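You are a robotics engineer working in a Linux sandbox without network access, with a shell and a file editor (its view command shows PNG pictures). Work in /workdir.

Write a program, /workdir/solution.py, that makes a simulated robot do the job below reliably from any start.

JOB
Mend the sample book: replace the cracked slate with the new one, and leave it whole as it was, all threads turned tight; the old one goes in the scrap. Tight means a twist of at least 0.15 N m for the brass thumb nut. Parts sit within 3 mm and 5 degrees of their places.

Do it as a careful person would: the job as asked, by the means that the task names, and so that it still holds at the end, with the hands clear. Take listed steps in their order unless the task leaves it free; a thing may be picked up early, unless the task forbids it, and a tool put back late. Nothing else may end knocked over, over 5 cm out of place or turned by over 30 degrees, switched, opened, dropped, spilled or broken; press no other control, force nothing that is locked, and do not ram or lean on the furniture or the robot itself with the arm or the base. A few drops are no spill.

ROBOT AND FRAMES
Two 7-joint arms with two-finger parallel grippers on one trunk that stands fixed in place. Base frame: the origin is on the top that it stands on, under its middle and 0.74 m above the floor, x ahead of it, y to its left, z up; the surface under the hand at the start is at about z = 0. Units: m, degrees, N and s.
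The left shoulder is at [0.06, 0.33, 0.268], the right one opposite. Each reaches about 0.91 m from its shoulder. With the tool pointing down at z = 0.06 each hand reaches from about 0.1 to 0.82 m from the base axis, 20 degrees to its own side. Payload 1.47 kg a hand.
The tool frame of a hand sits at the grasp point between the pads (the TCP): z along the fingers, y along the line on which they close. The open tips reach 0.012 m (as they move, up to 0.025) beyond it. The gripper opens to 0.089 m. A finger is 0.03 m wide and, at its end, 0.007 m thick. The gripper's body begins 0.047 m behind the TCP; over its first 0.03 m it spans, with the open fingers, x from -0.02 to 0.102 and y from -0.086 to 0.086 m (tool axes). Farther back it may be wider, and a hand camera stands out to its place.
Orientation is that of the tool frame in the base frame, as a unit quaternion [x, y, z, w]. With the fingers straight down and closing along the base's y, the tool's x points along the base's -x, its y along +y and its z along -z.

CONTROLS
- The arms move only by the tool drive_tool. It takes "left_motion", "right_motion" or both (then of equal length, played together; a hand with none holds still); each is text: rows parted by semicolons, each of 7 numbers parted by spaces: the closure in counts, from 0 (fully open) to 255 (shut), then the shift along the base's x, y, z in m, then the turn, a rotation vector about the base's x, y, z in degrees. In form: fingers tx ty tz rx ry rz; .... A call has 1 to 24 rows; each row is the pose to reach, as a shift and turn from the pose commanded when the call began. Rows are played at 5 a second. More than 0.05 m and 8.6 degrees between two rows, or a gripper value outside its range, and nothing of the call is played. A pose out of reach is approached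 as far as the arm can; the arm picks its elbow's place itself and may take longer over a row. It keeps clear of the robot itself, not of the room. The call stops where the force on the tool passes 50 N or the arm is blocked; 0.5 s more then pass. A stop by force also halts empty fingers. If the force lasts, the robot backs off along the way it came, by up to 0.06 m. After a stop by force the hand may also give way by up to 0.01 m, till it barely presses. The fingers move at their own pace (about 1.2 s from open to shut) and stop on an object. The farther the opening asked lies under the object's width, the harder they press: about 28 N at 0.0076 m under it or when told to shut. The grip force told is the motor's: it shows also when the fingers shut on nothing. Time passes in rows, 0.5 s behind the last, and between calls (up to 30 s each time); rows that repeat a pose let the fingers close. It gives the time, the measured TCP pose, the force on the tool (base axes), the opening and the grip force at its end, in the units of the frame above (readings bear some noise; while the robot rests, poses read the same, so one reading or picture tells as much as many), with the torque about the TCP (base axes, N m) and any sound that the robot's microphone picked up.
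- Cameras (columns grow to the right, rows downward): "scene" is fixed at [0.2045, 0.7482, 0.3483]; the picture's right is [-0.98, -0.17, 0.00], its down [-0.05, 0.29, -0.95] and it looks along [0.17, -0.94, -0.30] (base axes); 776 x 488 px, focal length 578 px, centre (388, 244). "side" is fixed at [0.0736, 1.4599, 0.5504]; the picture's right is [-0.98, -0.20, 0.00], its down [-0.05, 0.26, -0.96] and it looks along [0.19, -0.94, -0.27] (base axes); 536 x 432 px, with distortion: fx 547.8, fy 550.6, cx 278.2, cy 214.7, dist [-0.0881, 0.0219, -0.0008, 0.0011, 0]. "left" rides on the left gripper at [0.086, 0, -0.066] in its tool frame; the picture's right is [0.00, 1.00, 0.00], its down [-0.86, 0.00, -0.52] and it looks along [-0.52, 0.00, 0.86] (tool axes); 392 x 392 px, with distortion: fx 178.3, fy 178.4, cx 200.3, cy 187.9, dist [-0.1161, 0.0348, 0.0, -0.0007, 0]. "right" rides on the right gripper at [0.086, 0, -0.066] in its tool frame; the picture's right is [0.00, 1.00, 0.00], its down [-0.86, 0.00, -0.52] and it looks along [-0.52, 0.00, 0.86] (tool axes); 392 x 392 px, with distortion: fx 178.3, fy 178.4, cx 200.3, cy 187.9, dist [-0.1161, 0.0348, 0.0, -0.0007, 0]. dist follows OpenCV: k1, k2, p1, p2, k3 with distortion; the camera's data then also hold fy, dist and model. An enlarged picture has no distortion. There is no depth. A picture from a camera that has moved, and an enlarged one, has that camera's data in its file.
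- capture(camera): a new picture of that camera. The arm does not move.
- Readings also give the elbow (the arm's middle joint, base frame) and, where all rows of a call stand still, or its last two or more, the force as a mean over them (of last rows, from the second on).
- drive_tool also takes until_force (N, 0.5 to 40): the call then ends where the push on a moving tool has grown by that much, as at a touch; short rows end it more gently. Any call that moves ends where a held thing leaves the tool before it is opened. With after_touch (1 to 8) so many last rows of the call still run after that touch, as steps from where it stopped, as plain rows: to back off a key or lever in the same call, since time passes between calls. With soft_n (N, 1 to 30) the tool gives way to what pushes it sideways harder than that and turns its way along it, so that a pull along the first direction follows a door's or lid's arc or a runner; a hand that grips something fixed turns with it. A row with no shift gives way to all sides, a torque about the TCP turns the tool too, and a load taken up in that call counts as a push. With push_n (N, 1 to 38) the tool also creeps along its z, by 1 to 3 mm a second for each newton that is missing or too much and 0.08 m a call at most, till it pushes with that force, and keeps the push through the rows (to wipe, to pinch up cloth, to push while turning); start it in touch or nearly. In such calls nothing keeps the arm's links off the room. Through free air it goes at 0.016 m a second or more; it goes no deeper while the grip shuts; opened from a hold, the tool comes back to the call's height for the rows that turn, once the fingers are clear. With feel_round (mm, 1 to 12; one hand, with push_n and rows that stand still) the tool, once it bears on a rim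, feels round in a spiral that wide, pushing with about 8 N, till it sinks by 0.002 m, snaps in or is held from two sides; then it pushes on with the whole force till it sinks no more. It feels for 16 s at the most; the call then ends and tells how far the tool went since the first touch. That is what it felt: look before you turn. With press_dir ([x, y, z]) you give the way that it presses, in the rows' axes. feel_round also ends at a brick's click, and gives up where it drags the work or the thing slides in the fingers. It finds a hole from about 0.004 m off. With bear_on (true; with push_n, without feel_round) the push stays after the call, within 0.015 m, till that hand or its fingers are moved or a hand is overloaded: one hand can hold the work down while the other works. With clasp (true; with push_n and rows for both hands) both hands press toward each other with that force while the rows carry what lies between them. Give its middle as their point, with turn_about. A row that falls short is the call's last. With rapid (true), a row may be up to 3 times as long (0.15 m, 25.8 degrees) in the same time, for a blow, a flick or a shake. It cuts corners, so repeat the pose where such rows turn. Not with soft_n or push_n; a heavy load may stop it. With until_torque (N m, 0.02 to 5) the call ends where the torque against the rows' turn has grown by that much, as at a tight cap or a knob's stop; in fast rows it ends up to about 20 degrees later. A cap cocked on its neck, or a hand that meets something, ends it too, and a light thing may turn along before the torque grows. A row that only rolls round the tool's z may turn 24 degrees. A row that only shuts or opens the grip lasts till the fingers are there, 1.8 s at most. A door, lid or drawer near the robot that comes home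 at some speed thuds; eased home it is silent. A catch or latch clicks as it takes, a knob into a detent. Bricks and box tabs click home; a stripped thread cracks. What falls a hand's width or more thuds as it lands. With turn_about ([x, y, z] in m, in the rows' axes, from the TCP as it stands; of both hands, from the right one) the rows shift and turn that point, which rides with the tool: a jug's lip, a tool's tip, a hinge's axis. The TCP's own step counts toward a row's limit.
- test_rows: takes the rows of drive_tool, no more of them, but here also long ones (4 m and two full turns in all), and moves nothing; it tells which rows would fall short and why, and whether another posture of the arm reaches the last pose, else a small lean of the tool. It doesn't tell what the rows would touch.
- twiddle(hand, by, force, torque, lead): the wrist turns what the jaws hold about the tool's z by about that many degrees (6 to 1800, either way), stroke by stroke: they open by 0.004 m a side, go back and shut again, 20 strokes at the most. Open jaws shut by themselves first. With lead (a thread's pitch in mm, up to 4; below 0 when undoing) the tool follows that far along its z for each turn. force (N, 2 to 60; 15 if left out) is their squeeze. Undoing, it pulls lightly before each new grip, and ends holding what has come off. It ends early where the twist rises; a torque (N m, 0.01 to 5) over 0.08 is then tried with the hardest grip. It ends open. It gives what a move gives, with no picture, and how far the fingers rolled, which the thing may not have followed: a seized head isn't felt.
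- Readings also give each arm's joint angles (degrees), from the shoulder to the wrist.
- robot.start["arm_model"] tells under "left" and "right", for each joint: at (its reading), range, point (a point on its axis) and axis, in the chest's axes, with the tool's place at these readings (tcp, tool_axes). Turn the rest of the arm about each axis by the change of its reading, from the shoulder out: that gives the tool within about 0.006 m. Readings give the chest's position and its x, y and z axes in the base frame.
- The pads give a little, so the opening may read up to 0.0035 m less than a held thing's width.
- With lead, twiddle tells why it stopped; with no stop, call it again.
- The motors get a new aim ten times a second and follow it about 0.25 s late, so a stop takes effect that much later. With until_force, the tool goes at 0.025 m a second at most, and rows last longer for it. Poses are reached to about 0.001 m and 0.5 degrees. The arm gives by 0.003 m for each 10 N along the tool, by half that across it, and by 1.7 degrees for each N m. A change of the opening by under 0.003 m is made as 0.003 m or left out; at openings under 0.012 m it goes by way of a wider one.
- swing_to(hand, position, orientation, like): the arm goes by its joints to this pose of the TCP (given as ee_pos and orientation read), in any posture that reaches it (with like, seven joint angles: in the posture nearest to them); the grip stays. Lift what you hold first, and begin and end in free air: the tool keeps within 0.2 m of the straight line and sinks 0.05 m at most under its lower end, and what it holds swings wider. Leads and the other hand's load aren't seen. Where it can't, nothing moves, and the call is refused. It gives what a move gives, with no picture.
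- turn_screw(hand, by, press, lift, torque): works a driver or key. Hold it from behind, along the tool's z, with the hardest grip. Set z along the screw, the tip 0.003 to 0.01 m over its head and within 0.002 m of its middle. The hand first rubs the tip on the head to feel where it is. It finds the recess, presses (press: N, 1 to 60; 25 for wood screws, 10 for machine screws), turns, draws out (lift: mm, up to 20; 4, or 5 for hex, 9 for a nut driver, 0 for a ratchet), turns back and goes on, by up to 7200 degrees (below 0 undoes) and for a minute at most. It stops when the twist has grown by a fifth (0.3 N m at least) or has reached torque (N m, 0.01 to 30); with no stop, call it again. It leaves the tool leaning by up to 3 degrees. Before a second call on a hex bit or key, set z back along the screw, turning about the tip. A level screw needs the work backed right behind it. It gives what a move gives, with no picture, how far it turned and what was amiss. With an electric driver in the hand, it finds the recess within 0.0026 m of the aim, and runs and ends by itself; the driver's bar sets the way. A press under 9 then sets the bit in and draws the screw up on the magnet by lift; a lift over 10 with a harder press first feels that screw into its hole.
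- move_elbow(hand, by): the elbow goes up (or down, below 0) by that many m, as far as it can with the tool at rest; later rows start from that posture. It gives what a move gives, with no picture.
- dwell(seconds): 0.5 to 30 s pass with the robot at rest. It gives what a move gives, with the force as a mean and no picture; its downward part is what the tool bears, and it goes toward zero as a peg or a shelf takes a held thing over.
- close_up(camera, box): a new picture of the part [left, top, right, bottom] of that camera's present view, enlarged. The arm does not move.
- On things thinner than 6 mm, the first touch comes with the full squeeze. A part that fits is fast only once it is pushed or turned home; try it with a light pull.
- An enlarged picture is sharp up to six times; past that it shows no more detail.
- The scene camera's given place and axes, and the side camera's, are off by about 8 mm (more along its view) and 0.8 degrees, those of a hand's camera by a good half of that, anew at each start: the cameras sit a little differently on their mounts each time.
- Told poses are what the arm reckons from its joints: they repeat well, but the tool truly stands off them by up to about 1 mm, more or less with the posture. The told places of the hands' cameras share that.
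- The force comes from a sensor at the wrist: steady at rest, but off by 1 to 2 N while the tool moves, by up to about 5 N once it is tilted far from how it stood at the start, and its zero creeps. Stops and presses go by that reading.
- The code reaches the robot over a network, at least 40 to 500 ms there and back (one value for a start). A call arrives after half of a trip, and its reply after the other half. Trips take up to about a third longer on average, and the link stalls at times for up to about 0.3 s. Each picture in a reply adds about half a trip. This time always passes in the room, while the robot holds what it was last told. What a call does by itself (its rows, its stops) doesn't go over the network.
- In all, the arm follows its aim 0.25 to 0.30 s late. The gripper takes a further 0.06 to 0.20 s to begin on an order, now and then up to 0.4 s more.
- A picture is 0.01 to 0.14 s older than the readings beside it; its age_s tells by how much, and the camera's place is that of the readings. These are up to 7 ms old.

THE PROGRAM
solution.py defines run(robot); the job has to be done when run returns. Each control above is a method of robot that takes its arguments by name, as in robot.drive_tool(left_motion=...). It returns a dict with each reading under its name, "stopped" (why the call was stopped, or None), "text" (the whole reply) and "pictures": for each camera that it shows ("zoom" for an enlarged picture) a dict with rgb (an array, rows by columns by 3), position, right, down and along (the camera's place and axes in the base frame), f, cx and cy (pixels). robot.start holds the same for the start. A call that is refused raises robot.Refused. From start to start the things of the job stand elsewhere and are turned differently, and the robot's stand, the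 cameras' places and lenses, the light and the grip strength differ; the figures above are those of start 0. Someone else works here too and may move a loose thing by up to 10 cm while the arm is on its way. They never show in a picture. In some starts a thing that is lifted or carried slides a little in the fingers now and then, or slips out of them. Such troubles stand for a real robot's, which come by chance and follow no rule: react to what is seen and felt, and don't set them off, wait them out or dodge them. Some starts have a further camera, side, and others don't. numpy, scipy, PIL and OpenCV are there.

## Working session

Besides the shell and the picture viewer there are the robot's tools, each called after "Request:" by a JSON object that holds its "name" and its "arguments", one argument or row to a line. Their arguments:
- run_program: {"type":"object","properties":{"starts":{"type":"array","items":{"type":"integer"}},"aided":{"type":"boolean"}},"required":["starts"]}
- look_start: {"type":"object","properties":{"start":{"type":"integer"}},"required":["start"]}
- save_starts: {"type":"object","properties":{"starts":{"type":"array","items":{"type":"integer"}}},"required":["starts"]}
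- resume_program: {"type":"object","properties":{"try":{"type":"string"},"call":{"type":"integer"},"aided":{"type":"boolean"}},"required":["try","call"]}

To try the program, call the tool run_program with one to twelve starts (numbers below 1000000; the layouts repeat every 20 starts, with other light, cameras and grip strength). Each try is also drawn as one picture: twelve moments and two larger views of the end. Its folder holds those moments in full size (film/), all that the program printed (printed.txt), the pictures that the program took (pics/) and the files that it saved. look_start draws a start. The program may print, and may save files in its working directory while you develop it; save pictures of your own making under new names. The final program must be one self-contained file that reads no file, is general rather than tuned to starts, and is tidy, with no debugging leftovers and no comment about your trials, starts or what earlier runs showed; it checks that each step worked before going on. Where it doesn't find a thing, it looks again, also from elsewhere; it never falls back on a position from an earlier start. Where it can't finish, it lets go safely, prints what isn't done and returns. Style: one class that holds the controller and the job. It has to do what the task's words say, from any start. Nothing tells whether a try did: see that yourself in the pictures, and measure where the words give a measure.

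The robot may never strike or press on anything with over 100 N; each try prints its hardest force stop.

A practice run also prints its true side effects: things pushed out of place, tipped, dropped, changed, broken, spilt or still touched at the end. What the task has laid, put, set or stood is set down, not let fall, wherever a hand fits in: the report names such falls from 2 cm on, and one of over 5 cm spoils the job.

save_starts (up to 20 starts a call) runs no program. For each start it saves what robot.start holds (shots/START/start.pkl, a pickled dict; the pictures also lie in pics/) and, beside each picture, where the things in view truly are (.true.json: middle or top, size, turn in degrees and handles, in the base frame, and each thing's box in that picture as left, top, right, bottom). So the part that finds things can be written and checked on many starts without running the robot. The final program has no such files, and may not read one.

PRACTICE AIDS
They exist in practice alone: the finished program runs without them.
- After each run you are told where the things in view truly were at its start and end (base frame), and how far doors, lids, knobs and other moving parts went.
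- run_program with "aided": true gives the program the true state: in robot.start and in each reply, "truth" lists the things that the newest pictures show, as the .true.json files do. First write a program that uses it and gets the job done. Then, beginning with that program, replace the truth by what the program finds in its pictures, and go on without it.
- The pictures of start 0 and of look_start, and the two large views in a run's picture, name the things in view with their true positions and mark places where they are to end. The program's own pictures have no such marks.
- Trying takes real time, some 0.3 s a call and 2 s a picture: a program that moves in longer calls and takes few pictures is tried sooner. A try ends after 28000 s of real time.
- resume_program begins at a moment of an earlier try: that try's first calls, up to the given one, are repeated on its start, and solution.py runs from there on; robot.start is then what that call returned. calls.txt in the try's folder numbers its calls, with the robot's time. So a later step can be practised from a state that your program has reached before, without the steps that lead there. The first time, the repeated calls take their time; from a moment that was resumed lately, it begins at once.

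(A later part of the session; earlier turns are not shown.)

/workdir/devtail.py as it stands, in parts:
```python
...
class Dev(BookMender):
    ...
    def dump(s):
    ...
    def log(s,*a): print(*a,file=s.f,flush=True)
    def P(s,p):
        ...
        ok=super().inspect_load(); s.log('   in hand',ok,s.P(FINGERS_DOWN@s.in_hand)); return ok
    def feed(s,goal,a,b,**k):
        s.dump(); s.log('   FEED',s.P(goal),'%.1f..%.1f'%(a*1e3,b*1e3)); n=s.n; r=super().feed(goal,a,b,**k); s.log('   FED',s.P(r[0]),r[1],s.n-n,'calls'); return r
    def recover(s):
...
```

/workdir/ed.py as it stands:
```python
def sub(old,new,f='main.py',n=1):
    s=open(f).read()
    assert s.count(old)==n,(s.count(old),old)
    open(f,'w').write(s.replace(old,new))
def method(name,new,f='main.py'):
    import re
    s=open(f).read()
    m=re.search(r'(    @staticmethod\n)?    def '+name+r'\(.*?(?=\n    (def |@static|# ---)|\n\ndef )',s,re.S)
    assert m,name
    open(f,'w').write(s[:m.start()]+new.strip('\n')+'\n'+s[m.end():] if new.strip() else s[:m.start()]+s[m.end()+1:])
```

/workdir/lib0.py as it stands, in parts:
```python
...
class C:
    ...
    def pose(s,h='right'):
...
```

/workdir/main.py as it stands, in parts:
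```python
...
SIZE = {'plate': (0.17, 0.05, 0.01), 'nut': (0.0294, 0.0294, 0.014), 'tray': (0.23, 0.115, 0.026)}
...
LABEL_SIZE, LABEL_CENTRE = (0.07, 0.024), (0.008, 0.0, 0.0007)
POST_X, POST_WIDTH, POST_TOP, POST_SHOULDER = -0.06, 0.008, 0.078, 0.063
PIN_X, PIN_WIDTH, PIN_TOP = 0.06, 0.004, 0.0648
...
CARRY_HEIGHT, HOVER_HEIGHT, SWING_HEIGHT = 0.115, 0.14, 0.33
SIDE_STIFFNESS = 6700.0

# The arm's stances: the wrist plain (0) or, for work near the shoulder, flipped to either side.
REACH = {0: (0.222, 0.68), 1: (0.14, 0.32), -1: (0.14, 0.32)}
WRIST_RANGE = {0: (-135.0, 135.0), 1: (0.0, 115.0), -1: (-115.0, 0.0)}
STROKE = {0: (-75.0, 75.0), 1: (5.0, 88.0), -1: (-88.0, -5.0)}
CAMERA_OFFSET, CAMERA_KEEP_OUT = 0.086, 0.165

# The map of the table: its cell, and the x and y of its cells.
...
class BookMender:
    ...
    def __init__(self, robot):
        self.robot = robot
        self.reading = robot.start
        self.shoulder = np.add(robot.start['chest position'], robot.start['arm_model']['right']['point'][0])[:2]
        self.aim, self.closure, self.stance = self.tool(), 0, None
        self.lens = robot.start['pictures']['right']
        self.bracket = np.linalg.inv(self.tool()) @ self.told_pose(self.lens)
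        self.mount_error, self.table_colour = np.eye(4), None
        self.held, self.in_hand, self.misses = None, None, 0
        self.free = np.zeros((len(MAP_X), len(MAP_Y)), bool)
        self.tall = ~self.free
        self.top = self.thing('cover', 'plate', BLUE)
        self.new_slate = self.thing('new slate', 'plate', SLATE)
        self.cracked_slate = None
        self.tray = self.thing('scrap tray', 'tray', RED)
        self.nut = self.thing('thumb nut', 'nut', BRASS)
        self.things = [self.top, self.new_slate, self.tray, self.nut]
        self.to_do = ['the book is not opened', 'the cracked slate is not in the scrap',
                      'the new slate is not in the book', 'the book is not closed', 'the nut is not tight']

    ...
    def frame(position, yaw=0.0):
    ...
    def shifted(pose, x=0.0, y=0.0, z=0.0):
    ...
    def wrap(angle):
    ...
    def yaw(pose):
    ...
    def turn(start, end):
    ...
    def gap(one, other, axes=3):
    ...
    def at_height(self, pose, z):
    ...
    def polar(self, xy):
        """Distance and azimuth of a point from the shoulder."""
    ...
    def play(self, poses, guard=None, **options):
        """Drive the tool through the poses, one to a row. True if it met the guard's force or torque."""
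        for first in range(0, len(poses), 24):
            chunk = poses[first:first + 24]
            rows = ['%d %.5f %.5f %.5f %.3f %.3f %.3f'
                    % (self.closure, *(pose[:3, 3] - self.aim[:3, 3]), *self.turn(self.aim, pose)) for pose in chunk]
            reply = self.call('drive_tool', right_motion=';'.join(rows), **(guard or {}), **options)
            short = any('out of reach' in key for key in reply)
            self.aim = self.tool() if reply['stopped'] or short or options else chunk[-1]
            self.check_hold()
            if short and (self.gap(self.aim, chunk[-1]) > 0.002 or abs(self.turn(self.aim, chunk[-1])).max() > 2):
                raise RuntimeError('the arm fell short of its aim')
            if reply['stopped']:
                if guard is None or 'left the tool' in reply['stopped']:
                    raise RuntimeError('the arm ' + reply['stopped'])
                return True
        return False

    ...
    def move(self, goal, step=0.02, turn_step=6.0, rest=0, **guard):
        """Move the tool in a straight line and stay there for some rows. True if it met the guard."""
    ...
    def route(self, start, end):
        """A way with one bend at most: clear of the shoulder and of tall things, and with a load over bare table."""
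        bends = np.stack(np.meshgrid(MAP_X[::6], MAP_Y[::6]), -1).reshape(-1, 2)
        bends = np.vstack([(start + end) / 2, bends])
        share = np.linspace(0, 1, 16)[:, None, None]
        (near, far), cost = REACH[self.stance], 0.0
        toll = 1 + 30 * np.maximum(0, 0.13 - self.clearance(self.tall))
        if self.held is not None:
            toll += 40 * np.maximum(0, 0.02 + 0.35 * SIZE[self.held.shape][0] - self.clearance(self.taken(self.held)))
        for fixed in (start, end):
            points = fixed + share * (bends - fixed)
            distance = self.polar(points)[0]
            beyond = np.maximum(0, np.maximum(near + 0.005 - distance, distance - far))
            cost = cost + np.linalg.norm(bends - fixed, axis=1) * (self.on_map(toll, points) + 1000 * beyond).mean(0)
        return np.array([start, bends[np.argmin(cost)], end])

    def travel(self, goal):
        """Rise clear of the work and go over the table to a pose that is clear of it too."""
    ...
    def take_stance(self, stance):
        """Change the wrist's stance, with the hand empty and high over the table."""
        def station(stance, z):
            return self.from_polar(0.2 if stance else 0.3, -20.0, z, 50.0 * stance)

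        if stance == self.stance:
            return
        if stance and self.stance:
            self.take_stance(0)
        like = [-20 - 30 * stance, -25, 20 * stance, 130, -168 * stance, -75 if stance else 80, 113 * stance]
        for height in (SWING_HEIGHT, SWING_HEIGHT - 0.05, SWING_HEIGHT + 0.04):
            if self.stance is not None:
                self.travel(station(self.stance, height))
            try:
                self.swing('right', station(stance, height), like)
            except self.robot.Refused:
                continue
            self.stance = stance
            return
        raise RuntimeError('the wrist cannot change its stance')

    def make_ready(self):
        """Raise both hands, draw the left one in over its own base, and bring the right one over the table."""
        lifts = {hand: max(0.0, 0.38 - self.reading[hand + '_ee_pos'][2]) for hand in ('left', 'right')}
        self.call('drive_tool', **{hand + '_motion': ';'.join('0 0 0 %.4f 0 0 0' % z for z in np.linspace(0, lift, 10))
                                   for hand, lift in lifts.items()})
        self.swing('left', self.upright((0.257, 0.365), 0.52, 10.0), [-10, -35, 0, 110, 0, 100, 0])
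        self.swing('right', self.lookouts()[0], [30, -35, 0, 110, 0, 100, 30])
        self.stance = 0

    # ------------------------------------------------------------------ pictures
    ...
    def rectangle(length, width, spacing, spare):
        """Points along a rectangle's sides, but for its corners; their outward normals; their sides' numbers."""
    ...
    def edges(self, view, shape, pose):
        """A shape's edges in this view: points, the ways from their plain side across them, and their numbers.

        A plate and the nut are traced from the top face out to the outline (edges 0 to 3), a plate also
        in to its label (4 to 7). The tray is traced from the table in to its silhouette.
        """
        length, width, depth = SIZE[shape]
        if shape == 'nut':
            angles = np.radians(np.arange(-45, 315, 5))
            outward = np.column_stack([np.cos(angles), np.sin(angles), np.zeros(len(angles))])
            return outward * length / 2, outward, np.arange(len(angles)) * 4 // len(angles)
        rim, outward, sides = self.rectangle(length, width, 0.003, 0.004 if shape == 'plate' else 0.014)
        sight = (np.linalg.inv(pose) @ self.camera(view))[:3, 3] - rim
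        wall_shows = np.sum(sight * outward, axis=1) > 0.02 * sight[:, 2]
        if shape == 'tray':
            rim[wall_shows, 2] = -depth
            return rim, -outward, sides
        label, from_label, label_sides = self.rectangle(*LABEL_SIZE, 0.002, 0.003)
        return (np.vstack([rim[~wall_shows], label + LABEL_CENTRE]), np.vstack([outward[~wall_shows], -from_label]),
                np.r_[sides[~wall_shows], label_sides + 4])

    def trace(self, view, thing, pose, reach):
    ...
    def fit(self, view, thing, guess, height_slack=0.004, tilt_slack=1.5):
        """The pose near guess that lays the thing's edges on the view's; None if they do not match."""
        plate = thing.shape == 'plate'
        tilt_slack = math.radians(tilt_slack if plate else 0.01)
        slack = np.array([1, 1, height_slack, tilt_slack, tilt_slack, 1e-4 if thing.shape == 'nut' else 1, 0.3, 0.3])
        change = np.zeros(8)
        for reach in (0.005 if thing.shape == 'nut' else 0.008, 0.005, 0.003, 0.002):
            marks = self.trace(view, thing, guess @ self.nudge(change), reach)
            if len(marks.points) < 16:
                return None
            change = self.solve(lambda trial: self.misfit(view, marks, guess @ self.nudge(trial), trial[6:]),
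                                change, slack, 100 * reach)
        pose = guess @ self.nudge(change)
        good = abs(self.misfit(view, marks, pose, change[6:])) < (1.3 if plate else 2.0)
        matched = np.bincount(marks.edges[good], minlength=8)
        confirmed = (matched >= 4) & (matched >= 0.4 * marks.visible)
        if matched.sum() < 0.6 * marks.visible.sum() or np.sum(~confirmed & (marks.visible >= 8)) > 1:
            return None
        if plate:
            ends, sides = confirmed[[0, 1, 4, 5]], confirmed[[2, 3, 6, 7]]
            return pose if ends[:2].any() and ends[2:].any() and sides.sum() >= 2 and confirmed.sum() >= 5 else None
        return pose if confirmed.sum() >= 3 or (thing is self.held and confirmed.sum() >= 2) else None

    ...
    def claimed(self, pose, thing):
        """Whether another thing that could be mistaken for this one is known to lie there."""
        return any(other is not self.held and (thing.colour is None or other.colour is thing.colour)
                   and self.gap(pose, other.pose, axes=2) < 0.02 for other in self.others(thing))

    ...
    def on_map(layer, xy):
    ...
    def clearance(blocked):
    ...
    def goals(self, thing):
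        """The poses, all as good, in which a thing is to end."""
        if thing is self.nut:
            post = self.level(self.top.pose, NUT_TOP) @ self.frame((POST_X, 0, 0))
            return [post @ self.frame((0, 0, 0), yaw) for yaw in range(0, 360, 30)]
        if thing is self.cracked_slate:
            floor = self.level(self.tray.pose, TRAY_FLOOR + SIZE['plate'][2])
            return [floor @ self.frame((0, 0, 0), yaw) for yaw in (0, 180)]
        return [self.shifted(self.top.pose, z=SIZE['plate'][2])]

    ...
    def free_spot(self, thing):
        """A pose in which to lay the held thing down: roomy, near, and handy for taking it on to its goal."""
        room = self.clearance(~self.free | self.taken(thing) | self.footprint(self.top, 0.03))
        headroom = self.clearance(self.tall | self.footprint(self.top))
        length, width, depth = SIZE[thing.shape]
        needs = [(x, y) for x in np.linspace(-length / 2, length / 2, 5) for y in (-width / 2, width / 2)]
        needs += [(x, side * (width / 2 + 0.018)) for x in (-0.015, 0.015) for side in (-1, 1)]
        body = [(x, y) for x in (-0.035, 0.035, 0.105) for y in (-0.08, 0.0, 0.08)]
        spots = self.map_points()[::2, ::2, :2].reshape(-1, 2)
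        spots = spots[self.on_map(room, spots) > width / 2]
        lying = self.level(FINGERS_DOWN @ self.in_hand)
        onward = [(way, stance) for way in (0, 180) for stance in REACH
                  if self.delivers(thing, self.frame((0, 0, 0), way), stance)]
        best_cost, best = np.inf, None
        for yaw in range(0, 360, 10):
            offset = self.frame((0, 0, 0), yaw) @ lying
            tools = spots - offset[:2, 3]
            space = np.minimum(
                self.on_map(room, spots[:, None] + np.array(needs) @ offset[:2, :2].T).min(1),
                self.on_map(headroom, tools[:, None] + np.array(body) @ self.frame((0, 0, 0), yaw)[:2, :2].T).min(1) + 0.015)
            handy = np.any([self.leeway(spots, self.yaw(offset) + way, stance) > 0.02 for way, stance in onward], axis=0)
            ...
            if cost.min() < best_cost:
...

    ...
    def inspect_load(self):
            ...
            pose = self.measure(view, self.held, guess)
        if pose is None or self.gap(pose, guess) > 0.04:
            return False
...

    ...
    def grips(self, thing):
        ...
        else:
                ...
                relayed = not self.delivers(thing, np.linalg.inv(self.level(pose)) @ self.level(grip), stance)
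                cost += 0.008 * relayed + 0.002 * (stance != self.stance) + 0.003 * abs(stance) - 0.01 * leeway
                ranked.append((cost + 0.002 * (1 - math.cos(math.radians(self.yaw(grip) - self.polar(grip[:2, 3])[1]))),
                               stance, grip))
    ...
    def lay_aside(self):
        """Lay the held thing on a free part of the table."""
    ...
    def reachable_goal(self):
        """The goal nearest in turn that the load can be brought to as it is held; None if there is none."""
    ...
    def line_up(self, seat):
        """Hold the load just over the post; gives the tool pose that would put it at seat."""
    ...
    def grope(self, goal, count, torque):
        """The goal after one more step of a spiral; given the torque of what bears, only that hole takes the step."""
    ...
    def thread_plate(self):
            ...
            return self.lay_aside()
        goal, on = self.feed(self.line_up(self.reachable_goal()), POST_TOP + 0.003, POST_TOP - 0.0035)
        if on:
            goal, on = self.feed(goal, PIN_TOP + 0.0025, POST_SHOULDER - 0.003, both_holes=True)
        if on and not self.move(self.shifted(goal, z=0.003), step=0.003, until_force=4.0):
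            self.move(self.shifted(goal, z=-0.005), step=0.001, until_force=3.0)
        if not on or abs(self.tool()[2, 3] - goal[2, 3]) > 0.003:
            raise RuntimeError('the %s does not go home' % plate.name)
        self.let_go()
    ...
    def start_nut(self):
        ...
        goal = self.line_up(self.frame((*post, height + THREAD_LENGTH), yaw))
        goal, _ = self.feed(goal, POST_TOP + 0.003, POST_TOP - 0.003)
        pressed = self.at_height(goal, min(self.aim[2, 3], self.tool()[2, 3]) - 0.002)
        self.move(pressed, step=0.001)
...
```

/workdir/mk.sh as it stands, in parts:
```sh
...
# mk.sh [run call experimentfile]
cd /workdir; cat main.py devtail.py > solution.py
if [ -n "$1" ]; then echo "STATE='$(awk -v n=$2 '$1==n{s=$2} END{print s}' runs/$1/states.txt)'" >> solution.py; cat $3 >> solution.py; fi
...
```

```bash
cd /workdir && cp main.py main_v2.py && cat > e.py <<'EOF'
from ed import *
sub("SIDE_STIFFNESS = 6700.0\n","SIDE_STIFFNESS, TWIST_STIFFNESS = 6700.0, 0.6\n")
sub("""STROKE = {0:""","""AZIMUTH_RANGE = {0: (-90.0, 90.0), 1: (-65.0, 75.0), -1: (-75.0, 65.0)}
STROKE = {0:""")
sub("CAMERA_OFFSET, CAMERA_KEEP_OUT = 0.086, 0.165\n","CAMERA_OFFSET, CAMERA_KEEP_OUT, TRUNK_KEEP_OUT, LEFT_ARM_KEEP_OUT = 0.086, 0.165, 0.13, 0.188\n")
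sub("""        self.aim, self.closure, self.stance = self.tool(), 0, None
""","""        self.aim, self.closure, self.stance = self.tool(), 0, None
        self.awkward, self.strained = [], False
""")
method('leeway','''
    def range_left(self, xy, stance):
        """How far a point is within the arm's range in a stance, and from the robot's other parts."""
        distance, azimuth = self.polar(xy)
        (near, far), (least, most) = REACH[stance], AZIMUTH_RANGE[stance]
        return np.min([distance - near, far - distance, 0.002 * (azimuth - least), 0.002 * (most - azimuth),
                       np.linalg.norm(xy, axis=-1) - TRUNK_KEEP_OUT,
                       np.linalg.norm(xy - self.shoulder * (1, -1), axis=-1) - LEFT_ARM_KEEP_OUT], axis=0)

    def leeway(self, xy, yaw, stance):
        """How far an upright tool is within reach in a stance: below 0 if it is not, 0 where the arm fell short."""
        distance, azimuth = self.polar(xy)
        (least, most), wrist = WRIST_RANGE[stance], self.wrap(yaw - azimuth)
        camera = abs(distance + CAMERA_OFFSET * np.exp(1j * np.radians(wrist)))
        shunned = [np.where(np.linalg.norm(xy - pose[:2, 3], axis=-1) < 0.04, 0.0, 1.0) for then, pose in self.awkward
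                   if then == stance and abs(self.wrap(yaw - self.yaw(pose))) < 45]
        return np.min([self.range_left(xy, stance), camera - CAMERA_KEEP_OUT,
                       0.002 * (wrist - least), 0.002 * (most - wrist), *shunned], axis=0)
''')
sub("""                raise RuntimeError('the arm fell short of its aim')""","""                self.awkward.append((self.stance, poses[-1]))
                self.strained = True
                raise RuntimeError('the arm fell short of its aim')""")
sub("""        (near, far), cost = REACH[self.stance], 0.0
        toll = 1 + 30 * np.maximum(0, 0.13 - self.clearance(self.tall))
""","""        cost, toll = 0.0, 1 + 30 * np.maximum(0, 0.13 - self.clearance(self.tall))
""")
sub("""            distance = self.polar(points)[0]
            beyond = np.maximum(0, np.maximum(near + 0.005 - distance, distance - far))
""","""            beyond = np.maximum(0, 0.005 - self.range_left(points, self.stance))
""")
sub("clear of the shoulder and of tall things","clear of the robot and of tall things")
sub('''        """Change the wrist's stance, with the hand empty and high over the table."""''','''        """Change the wrist's stance, or mend a strained posture, with the hand empty and high over the table."""''')
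sub("""        if stance == self.stance:
            return
        if stance and self.stance:""","""        if stance == self.stance and not self.strained:
            return
        if stance and self.stance:""")
sub("""            if self.stance is not None:
                self.travel(station(self.stance, height))
""","""            self.travel(station(self.stance, height))
""")
sub("            self.stance = stance\n            return","            self.stance, self.strained = stance, False\n            return")
sub("self.aim, self.closure, self.stance = self.tool(), 0, None","self.aim, self.closure, self.stance = self.tool(), 0, 0")
sub("""[30, -35, 0, 110, 0, 100, 30])
        self.stance = 0
""","""[30, -35, 0, 110, 0, 100, 30])
""")
sub("cost += 0.008 * relayed + 0.002 * (stance != self.stance) + 0.003 * abs(stance) - 0.01 * leeway",
    "cost += 0.008 * relayed + 0.002 * (stance != self.stance) + 0.003 * abs(stance) - 0.01 * leeway\n                cost += 0.05 * (leeway == 0)")
sub("""            if self.held is not None:
                put()
            return False
""","""            if self.held is not None:
                self.lay_aside() if self.strained else put()
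            return False
""")
sub("""            return [floor @ self.frame((0, 0, 0), yaw) for yaw in (0, 180)]""","""            return [floor @ self.frame((x, y, 0), yaw) for x, y in ((0, 0), (0.015, 0), (-0.015, 0)) for yaw in (0, 180)]""")
sub("""        spots = spots[self.on_map(room, spots) > width / 2]""","""        spots = spots[(self.on_map(room, spots) > width / 2) & (spots[:, 0] > TRUNK_KEEP_OUT)]""")
# thin walls
sub("""        wall_shows = np.sum(sight * outward, axis=1) > 0.02 * sight[:, 2]
        if shape == 'tray':
            rim[wall_shows, 2] = -depth
            return rim, -outward, sides
        label, from_label, label_sides = self.rectangle(*LABEL_SIZE, 0.002, 0.003)
        return (np.vstack([rim[~wall_shows], label + LABEL_CENTRE]), np.vstack([outward[~wall_shows], -from_label]),
                np.r_[sides[~wall_shows], label_sides + 4])
""","""        wall = np.sum(sight * outward, axis=1) / sight[:, 2]
        rim[wall > 0, 2] = -depth
        if shape == 'tray':
            return rim, -outward, sides
        sharp = wall < 0.06
        label, from_label, label_sides = self.rectangle(*LABEL_SIZE, 0.002, 0.003)
        return (np.vstack([rim[sharp], label + LABEL_CENTRE]), np.vstack([outward[sharp], -from_label]),
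                np.r_[sides[sharp], label_sides + 4])
""")
sub("""        A plate and the nut are traced from the top face out to the outline (edges 0 to 3), a plate also
        in to its label (4 to 7). The tray is traced from the table in to its silhouette.""","""        A plate and the nut are traced from the top face out to the outline (edges 0 to 3), a plate only where
        no wall shows and also in to its label (4 to 7). The tray is traced from the table in to its silhouette.""")
sub("""            ends, sides = confirmed[[0, 1, 4, 5]], confirmed[[2, 3, 6, 7]]
            return pose if ends[:2].any() and ends[2:].any() and sides.sum() >= 2 and confirmed.sum() >= 5 else None""",
"""            end_known = confirmed[:2].any() or (thing is self.held and confirmed[2:6].all())
            placed = end_known and confirmed[4:6].any() and confirmed[[2, 3, 6, 7]].sum() >= 2
            return pose if placed and confirmed.sum() >= 5 else None""")
sub("""        if pose is None or self.gap(pose, guess) > 0.04:""","""        if pose is None or self.gap(pose, guess) > 0.04 or np.linalg.norm(self.turn(guess, pose)) > 45:""")
method('feed','''
    def give_way(self, goal, push, torque):
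        """The goal, moved as far as a side force has bent the arm and a little farther."""
        gain = 1 + 1.2 / np.linalg.norm(push[:2])
        turned = goal @ self.frame((0, 0, 0), -gain * torque[2] / TWIST_STIFFNESS)
        return self.shifted(turned, *gain * push[:2] / SIDE_STIFFNESS)

    def feed(self, goal, depth):
        """Work the load down the post by this depth: give way to side forces, and peck round where it bears.

        Gives the goal as corrected, and whether the load got there.
        """
        over = POST_TOP + SIZE[self.held.shape][2] - (goal @ self.in_hand)[2, 3]
        sunk, lag, ledge, count = -0.003, np.zeros(2), np.inf, 0
        self.move(self.shifted(goal, z=over - sunk), step=0.004, rest=3)
        force, moment = self.force(), self.moment()
        while count < 45:
            push, torque, tool, peck = self.force() - force, self.moment() - moment, self.tool(), []
            bears = push[2] > 1.5
            if np.linalg.norm(push[:2]) > 1.0 + 0.4 * bears * push[2]:
                goal = self.give_way(goal, push, torque)
            elif not bears:
                lag = np.clip(lag + 0.5 * (goal - tool)[:2, 3], -0.0012, 0.0012)
            if bears:
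                if tool[2, 3] < ledge - 0.0012:
                    ledge, count = tool[2, 3], 0
                goal = self.grope(goal, count, torque if sunk > SIZE['plate'][2] else None)
                peck = [self.shifted(self.aim, z=0.0005 + 0.0004 * push[2])]
                peck += [self.at_height(self.shifted(goal, *lag), peck[0][2, 3])] * 2
                sunk -= 0.0005 * (push[2] > 4.0)
                count += 1
            elif sunk >= depth:
                return self.shifted(goal, *lag), True
            else:
                sunk = min(depth, sunk + 0.0014)
            self.play(peck + [self.shifted(goal, *lag, over - sunk)] * 4)
        return goal, False

    def slide_home(self, goal):
        """Slide the plate down post and pin, going on from where it rubs. False if it does not get to the stack."""
        for _ in range(8):
            near = self.tool()[2, 3] < goal[2, 3] + 0.005
            if self.move(self.shifted(goal, z=-0.005 if near else 0.003), step=0.001 if near else 0.003, until_force=4.0):
                if abs(self.tool()[2, 3] - goal[2, 3]) < 0.002:
                    return True
                goal = self.at_height(self.aim, goal[2, 3])
            elif near:
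                break
        return False
''')
sub("""        goal, on = self.feed(self.line_up(self.reachable_goal()), POST_TOP + 0.003, POST_TOP - 0.0035)
        if on:
            goal, on = self.feed(goal, PIN_TOP + 0.0025, POST_SHOULDER - 0.003, both_holes=True)
        if on and not self.move(self.shifted(goal, z=0.003), step=0.003, until_force=4.0):
            self.move(self.shifted(goal, z=-0.005), step=0.001, until_force=3.0)
        if not on or abs(self.tool()[2, 3] - goal[2, 3]) > 0.003:
""","""        goal, on = self.feed(self.line_up(self.reachable_goal()), POST_TOP - POST_SHOULDER + 0.003)
        if not on or not self.slide_home(goal):
""")
sub("""        goal, _ = self.feed(goal, POST_TOP + 0.003, POST_TOP - 0.003)
""","""        goal, on = self.feed(goal, 0.003)
        if not on:
            raise RuntimeError('the nut does not go on the post')
""")
sub("and self.gap(pose, other.pose, axes=2) < 0.02 for","and self.gap(pose, other.pose, axes=2) < 0.04 for")
sub("""    def feed(s,goal,a,b,**k):
        s.dump(); s.log('   FEED',s.P(goal),'%.1f..%.1f'%(a*1e3,b*1e3)); n=s.n; r=super().feed(goal,a,b,**k)""","""    def feed(s,goal,a):
        s.dump(); s.log('   FEED',s.P(goal),a); n=s.n; r=super().feed(goal,a)""",f='devtail.py')
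EOF
python3 e.py; grep -h -A10 'FEED.*81.0..75' runs/022_start{0,14,6}/log.txt | sed -E 's/ q \[[^]]*\]//; s/, /,/g' | cut -c1-140; grep -h -A8 'FED' runs/022_start6/log.txt | tail -9 | sed -E 's/ q \[[^]]*\]//; s/, /,/g' | cut -c1-140
```

```text
   FEED (425.7 -98.4 101.7 y107.38 t0.00,0.00) 81.0..75.0
308 573s feed<feed (425.4 -98.3 108.9 y106.99 t0.02,-0.16) F [0.1,-0.2,-0.8] M [0.03,0.01,0.03] w27.6 
309 575s feed<feed (425.5 -98.1 108.0 y106.99 t0.02,-0.16) F [-0.2,-0.1,-1.0] M [0.0,-0.03,0.03] w27.6 
310 577s feed<feed (425.6 -99.0 106.7 y106.99 t0.02,-0.16) F [0.1,-0.3,-0.8] M [0.02,0.0,0.04] w27.6 
311 578s feed<feed (426.6 -97.9 105.3 y106.99 t0.02,-0.16) F [-0.2,-0.0,-0.6] M [-0.02,-0.06,0.03] w27.6 
312 580s feed<feed (425.8 -98.3 104.7 y106.99 t0.00,0.00) F [0.8,-0.7,1.0] M [-0.09,-0.06,0.04] w27.6 
313 582s feed<feed (425.1 -98.8 104.6 y106.99 t0.00,0.00) F [1.7,-1.3,2.0] M [-0.06,-0.1,0.04] w27.6 
314 584s feed<feed (425.1 -98.9 104.6 y106.99 t0.02,-0.16) F [1.0,-0.6,0.7] M [-0.02,-0.05,0.03] w27.6 
315 585s feed<feed (426.2 -98.6 103.9 y106.99 t0.02,-0.16) F [-0.0,-0.1,-1.0] M [-0.03,-0.02,0.02] w27.6 
316 587s feed<feed (426.1 -98.7 102.7 y106.99 t0.02,-0.16) F [-0.2,-0.2,-1.3] M [-0.04,-0.05,0.03] w27.6 
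   FED (426.1 -99.1 101.7 y107.38 t0.00,0.00) True 9 calls
--
   FEED (287.0 -110.6 101.6 y119.17 t0.00,0.00) 81.0..75.0
360 604s feed<feed (286.2 -111.4 108.7 y118.98 t0.26,-0.02) F [-0.9,0.3,-0.3] M [-0.05,-0.12,0.01] w27.7 
361 605s feed<feed (287.5 -111.0 107.5 y118.98 t0.26,-0.02) F [-1.1,0.2,-0.5] M [-0.04,-0.16,0.0] w27.7 
362 607s feed<feed (287.0 -110.1 106.2 y118.98 t0.26,-0.02) F [-1.1,0.6,-0.3] M [-0.1,-0.14,0.01] w27.7 
363 608s feed<feed (287.1 -111.0 105.1 y118.98 t0.26,-0.02) F [-1.4,0.4,-0.4] M [-0.05,-0.2,0.01] w27.7 
364 610s feed<feed (287.0 -110.0 103.9 y118.98 t0.26,-0.02) F [-1.4,0.4,-0.6] M [-0.06,-0.2,0.01] w27.7 
365 611s feed<feed (287.2 -110.6 102.9 y119.08 t0.47,0.12) F [-1.4,1.6,-0.1] M [-0.02,-0.21,0.01] w27.7 
   FED (287.0 -110.4 101.6 y119.17 t0.00,0.00) True 6 calls
366 613s start_nut<step (287.4 -110.3 100.6 y118.92 t0.30,-0.17) F [3.5,3.5,-3.4] M [-0.02,-0.23,0.01] w27.7 
367 616s start_nut<step (287.2 -110.6 100.1 y-30.85 t0.14,0.08) F [0.6,3.6,-0.7] M [-0.13,-0.16,0.05] w27.7 
368 617s set_opening<let_go (286.5 -110.8 100.2 y-30.85 t0.14,0.08) F [-0.6,1.1,0.2] M [-0.11,-0.16,0.01] w44.1 
--
   FEED (270.1 -206.2 101.1 y105.19 t0.00,0.00) 81.0..75.0
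382 661s feed<feed (270.5 -205.4 108.5 y105.37 t0.41,-0.03) F [0.6,0.1,-0.9] M [0.01,0.12,0.0] w27.6 
383 663s feed<feed (270.5 -206.2 107.1 y105.37 t0.41,-0.03) F [0.6,0.1,-0.9] M [-0.01,0.09,-0.01] w27.6 
384 664s feed<feed (270.4 -206.2 105.9 y105.37 t0.41,-0.03) F [0.6,0.2,-0.9] M [0.0,0.09,0.0] w27.6 
385 666s feed<feed (270.4 -206.2 104.7 y105.37 t0.41,-0.03) F [0.5,-0.1,-0.5] M [-0.03,0.09,-0.01] w27.6 
386 668s feed<feed (269.9 -206.2 104.4 y105.44 t0.32,0.04) F [-0.0,-1.5,2.1] M [-0.06,0.15,-0.01] w27.6 
387 669s feed<feed (269.9 -206.3 103.1 y105.37 t0.41,-0.03) F [0.2,-1.4,0.7] M [-0.03,0.11,-0.01] w27.6 
388 671s feed<feed (269.9 -206.3 103.1 y105.37 t0.41,-0.03) F [-0.1,-1.4,-1.2] M [-0.02,0.13,-0.01] w27.6 
389 672s feed<feed (269.6 -207.0 102.1 y105.37 t0.39,0.13) F [0.5,-0.1,-0.9] M [0.0,0.1,-0.01] w27.6 
   FED (268.9 -207.6 101.1 y105.19 t0.00,0.00) True 8 calls
390 674s start_nut<step (269.5 -207.0 100.9 y105.37 t0.41,-0.03) F [-0.9,-0.6,0.4] M [-0.01,0.09,0.0] w27.6 
   FED (268.9 -207.6 101.1 y105.19 t0.00,0.00) True 8 calls
390 674s start_nut<step (269.5 -207.0 100.9 y105.37 t0.41,-0.03) F [-0.9,-0.6,0.4] M [-0.01,0.09,0.0] w27.6 
391 677s start_nut<step (270.6 -209.0 100.3 y-44.82 t0.81,0.16) F [3.9,-7.1,3.5] M [-0.05,0.08,0.01] w27.6 
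392 679s set_opening<let_go (270.6 -209.0 100.3 y-44.92 t0.70,0.20) F [0.6,-0.0,-0.2] M [0.0,0.09,-0.01] w44.1 
393 680s let_go<start_nut (269.6 -206.8 124.7 y-44.52 t0.17,-0.19) F [0.2,-0.1,-0.6] M [0.01,0.05,-0.01] w44.1 
394 681s rise<let_go (269.2 -207.2 140.6 y-44.52 t0.17,-0.19) F [0.7,0.0,-0.2] M [0.01,0.11,-0.01] w44.1 
395 685s travel<locate (270.9 -207.4 139.3 y30.13 t0.25,-0.05) F [0.5,0.0,-0.4] M [0.0,0.09,-0.01] w44.1 
396 PIC locate<step
   fit 49 thumb nut (269.3 -208.0 87.3 y25.13 t0.00,0.00) guess (269.9 -207.7 87.1 y25.13 t0.00,0.00) truth [0.27,-0.208,0.08] -22.0 0
```

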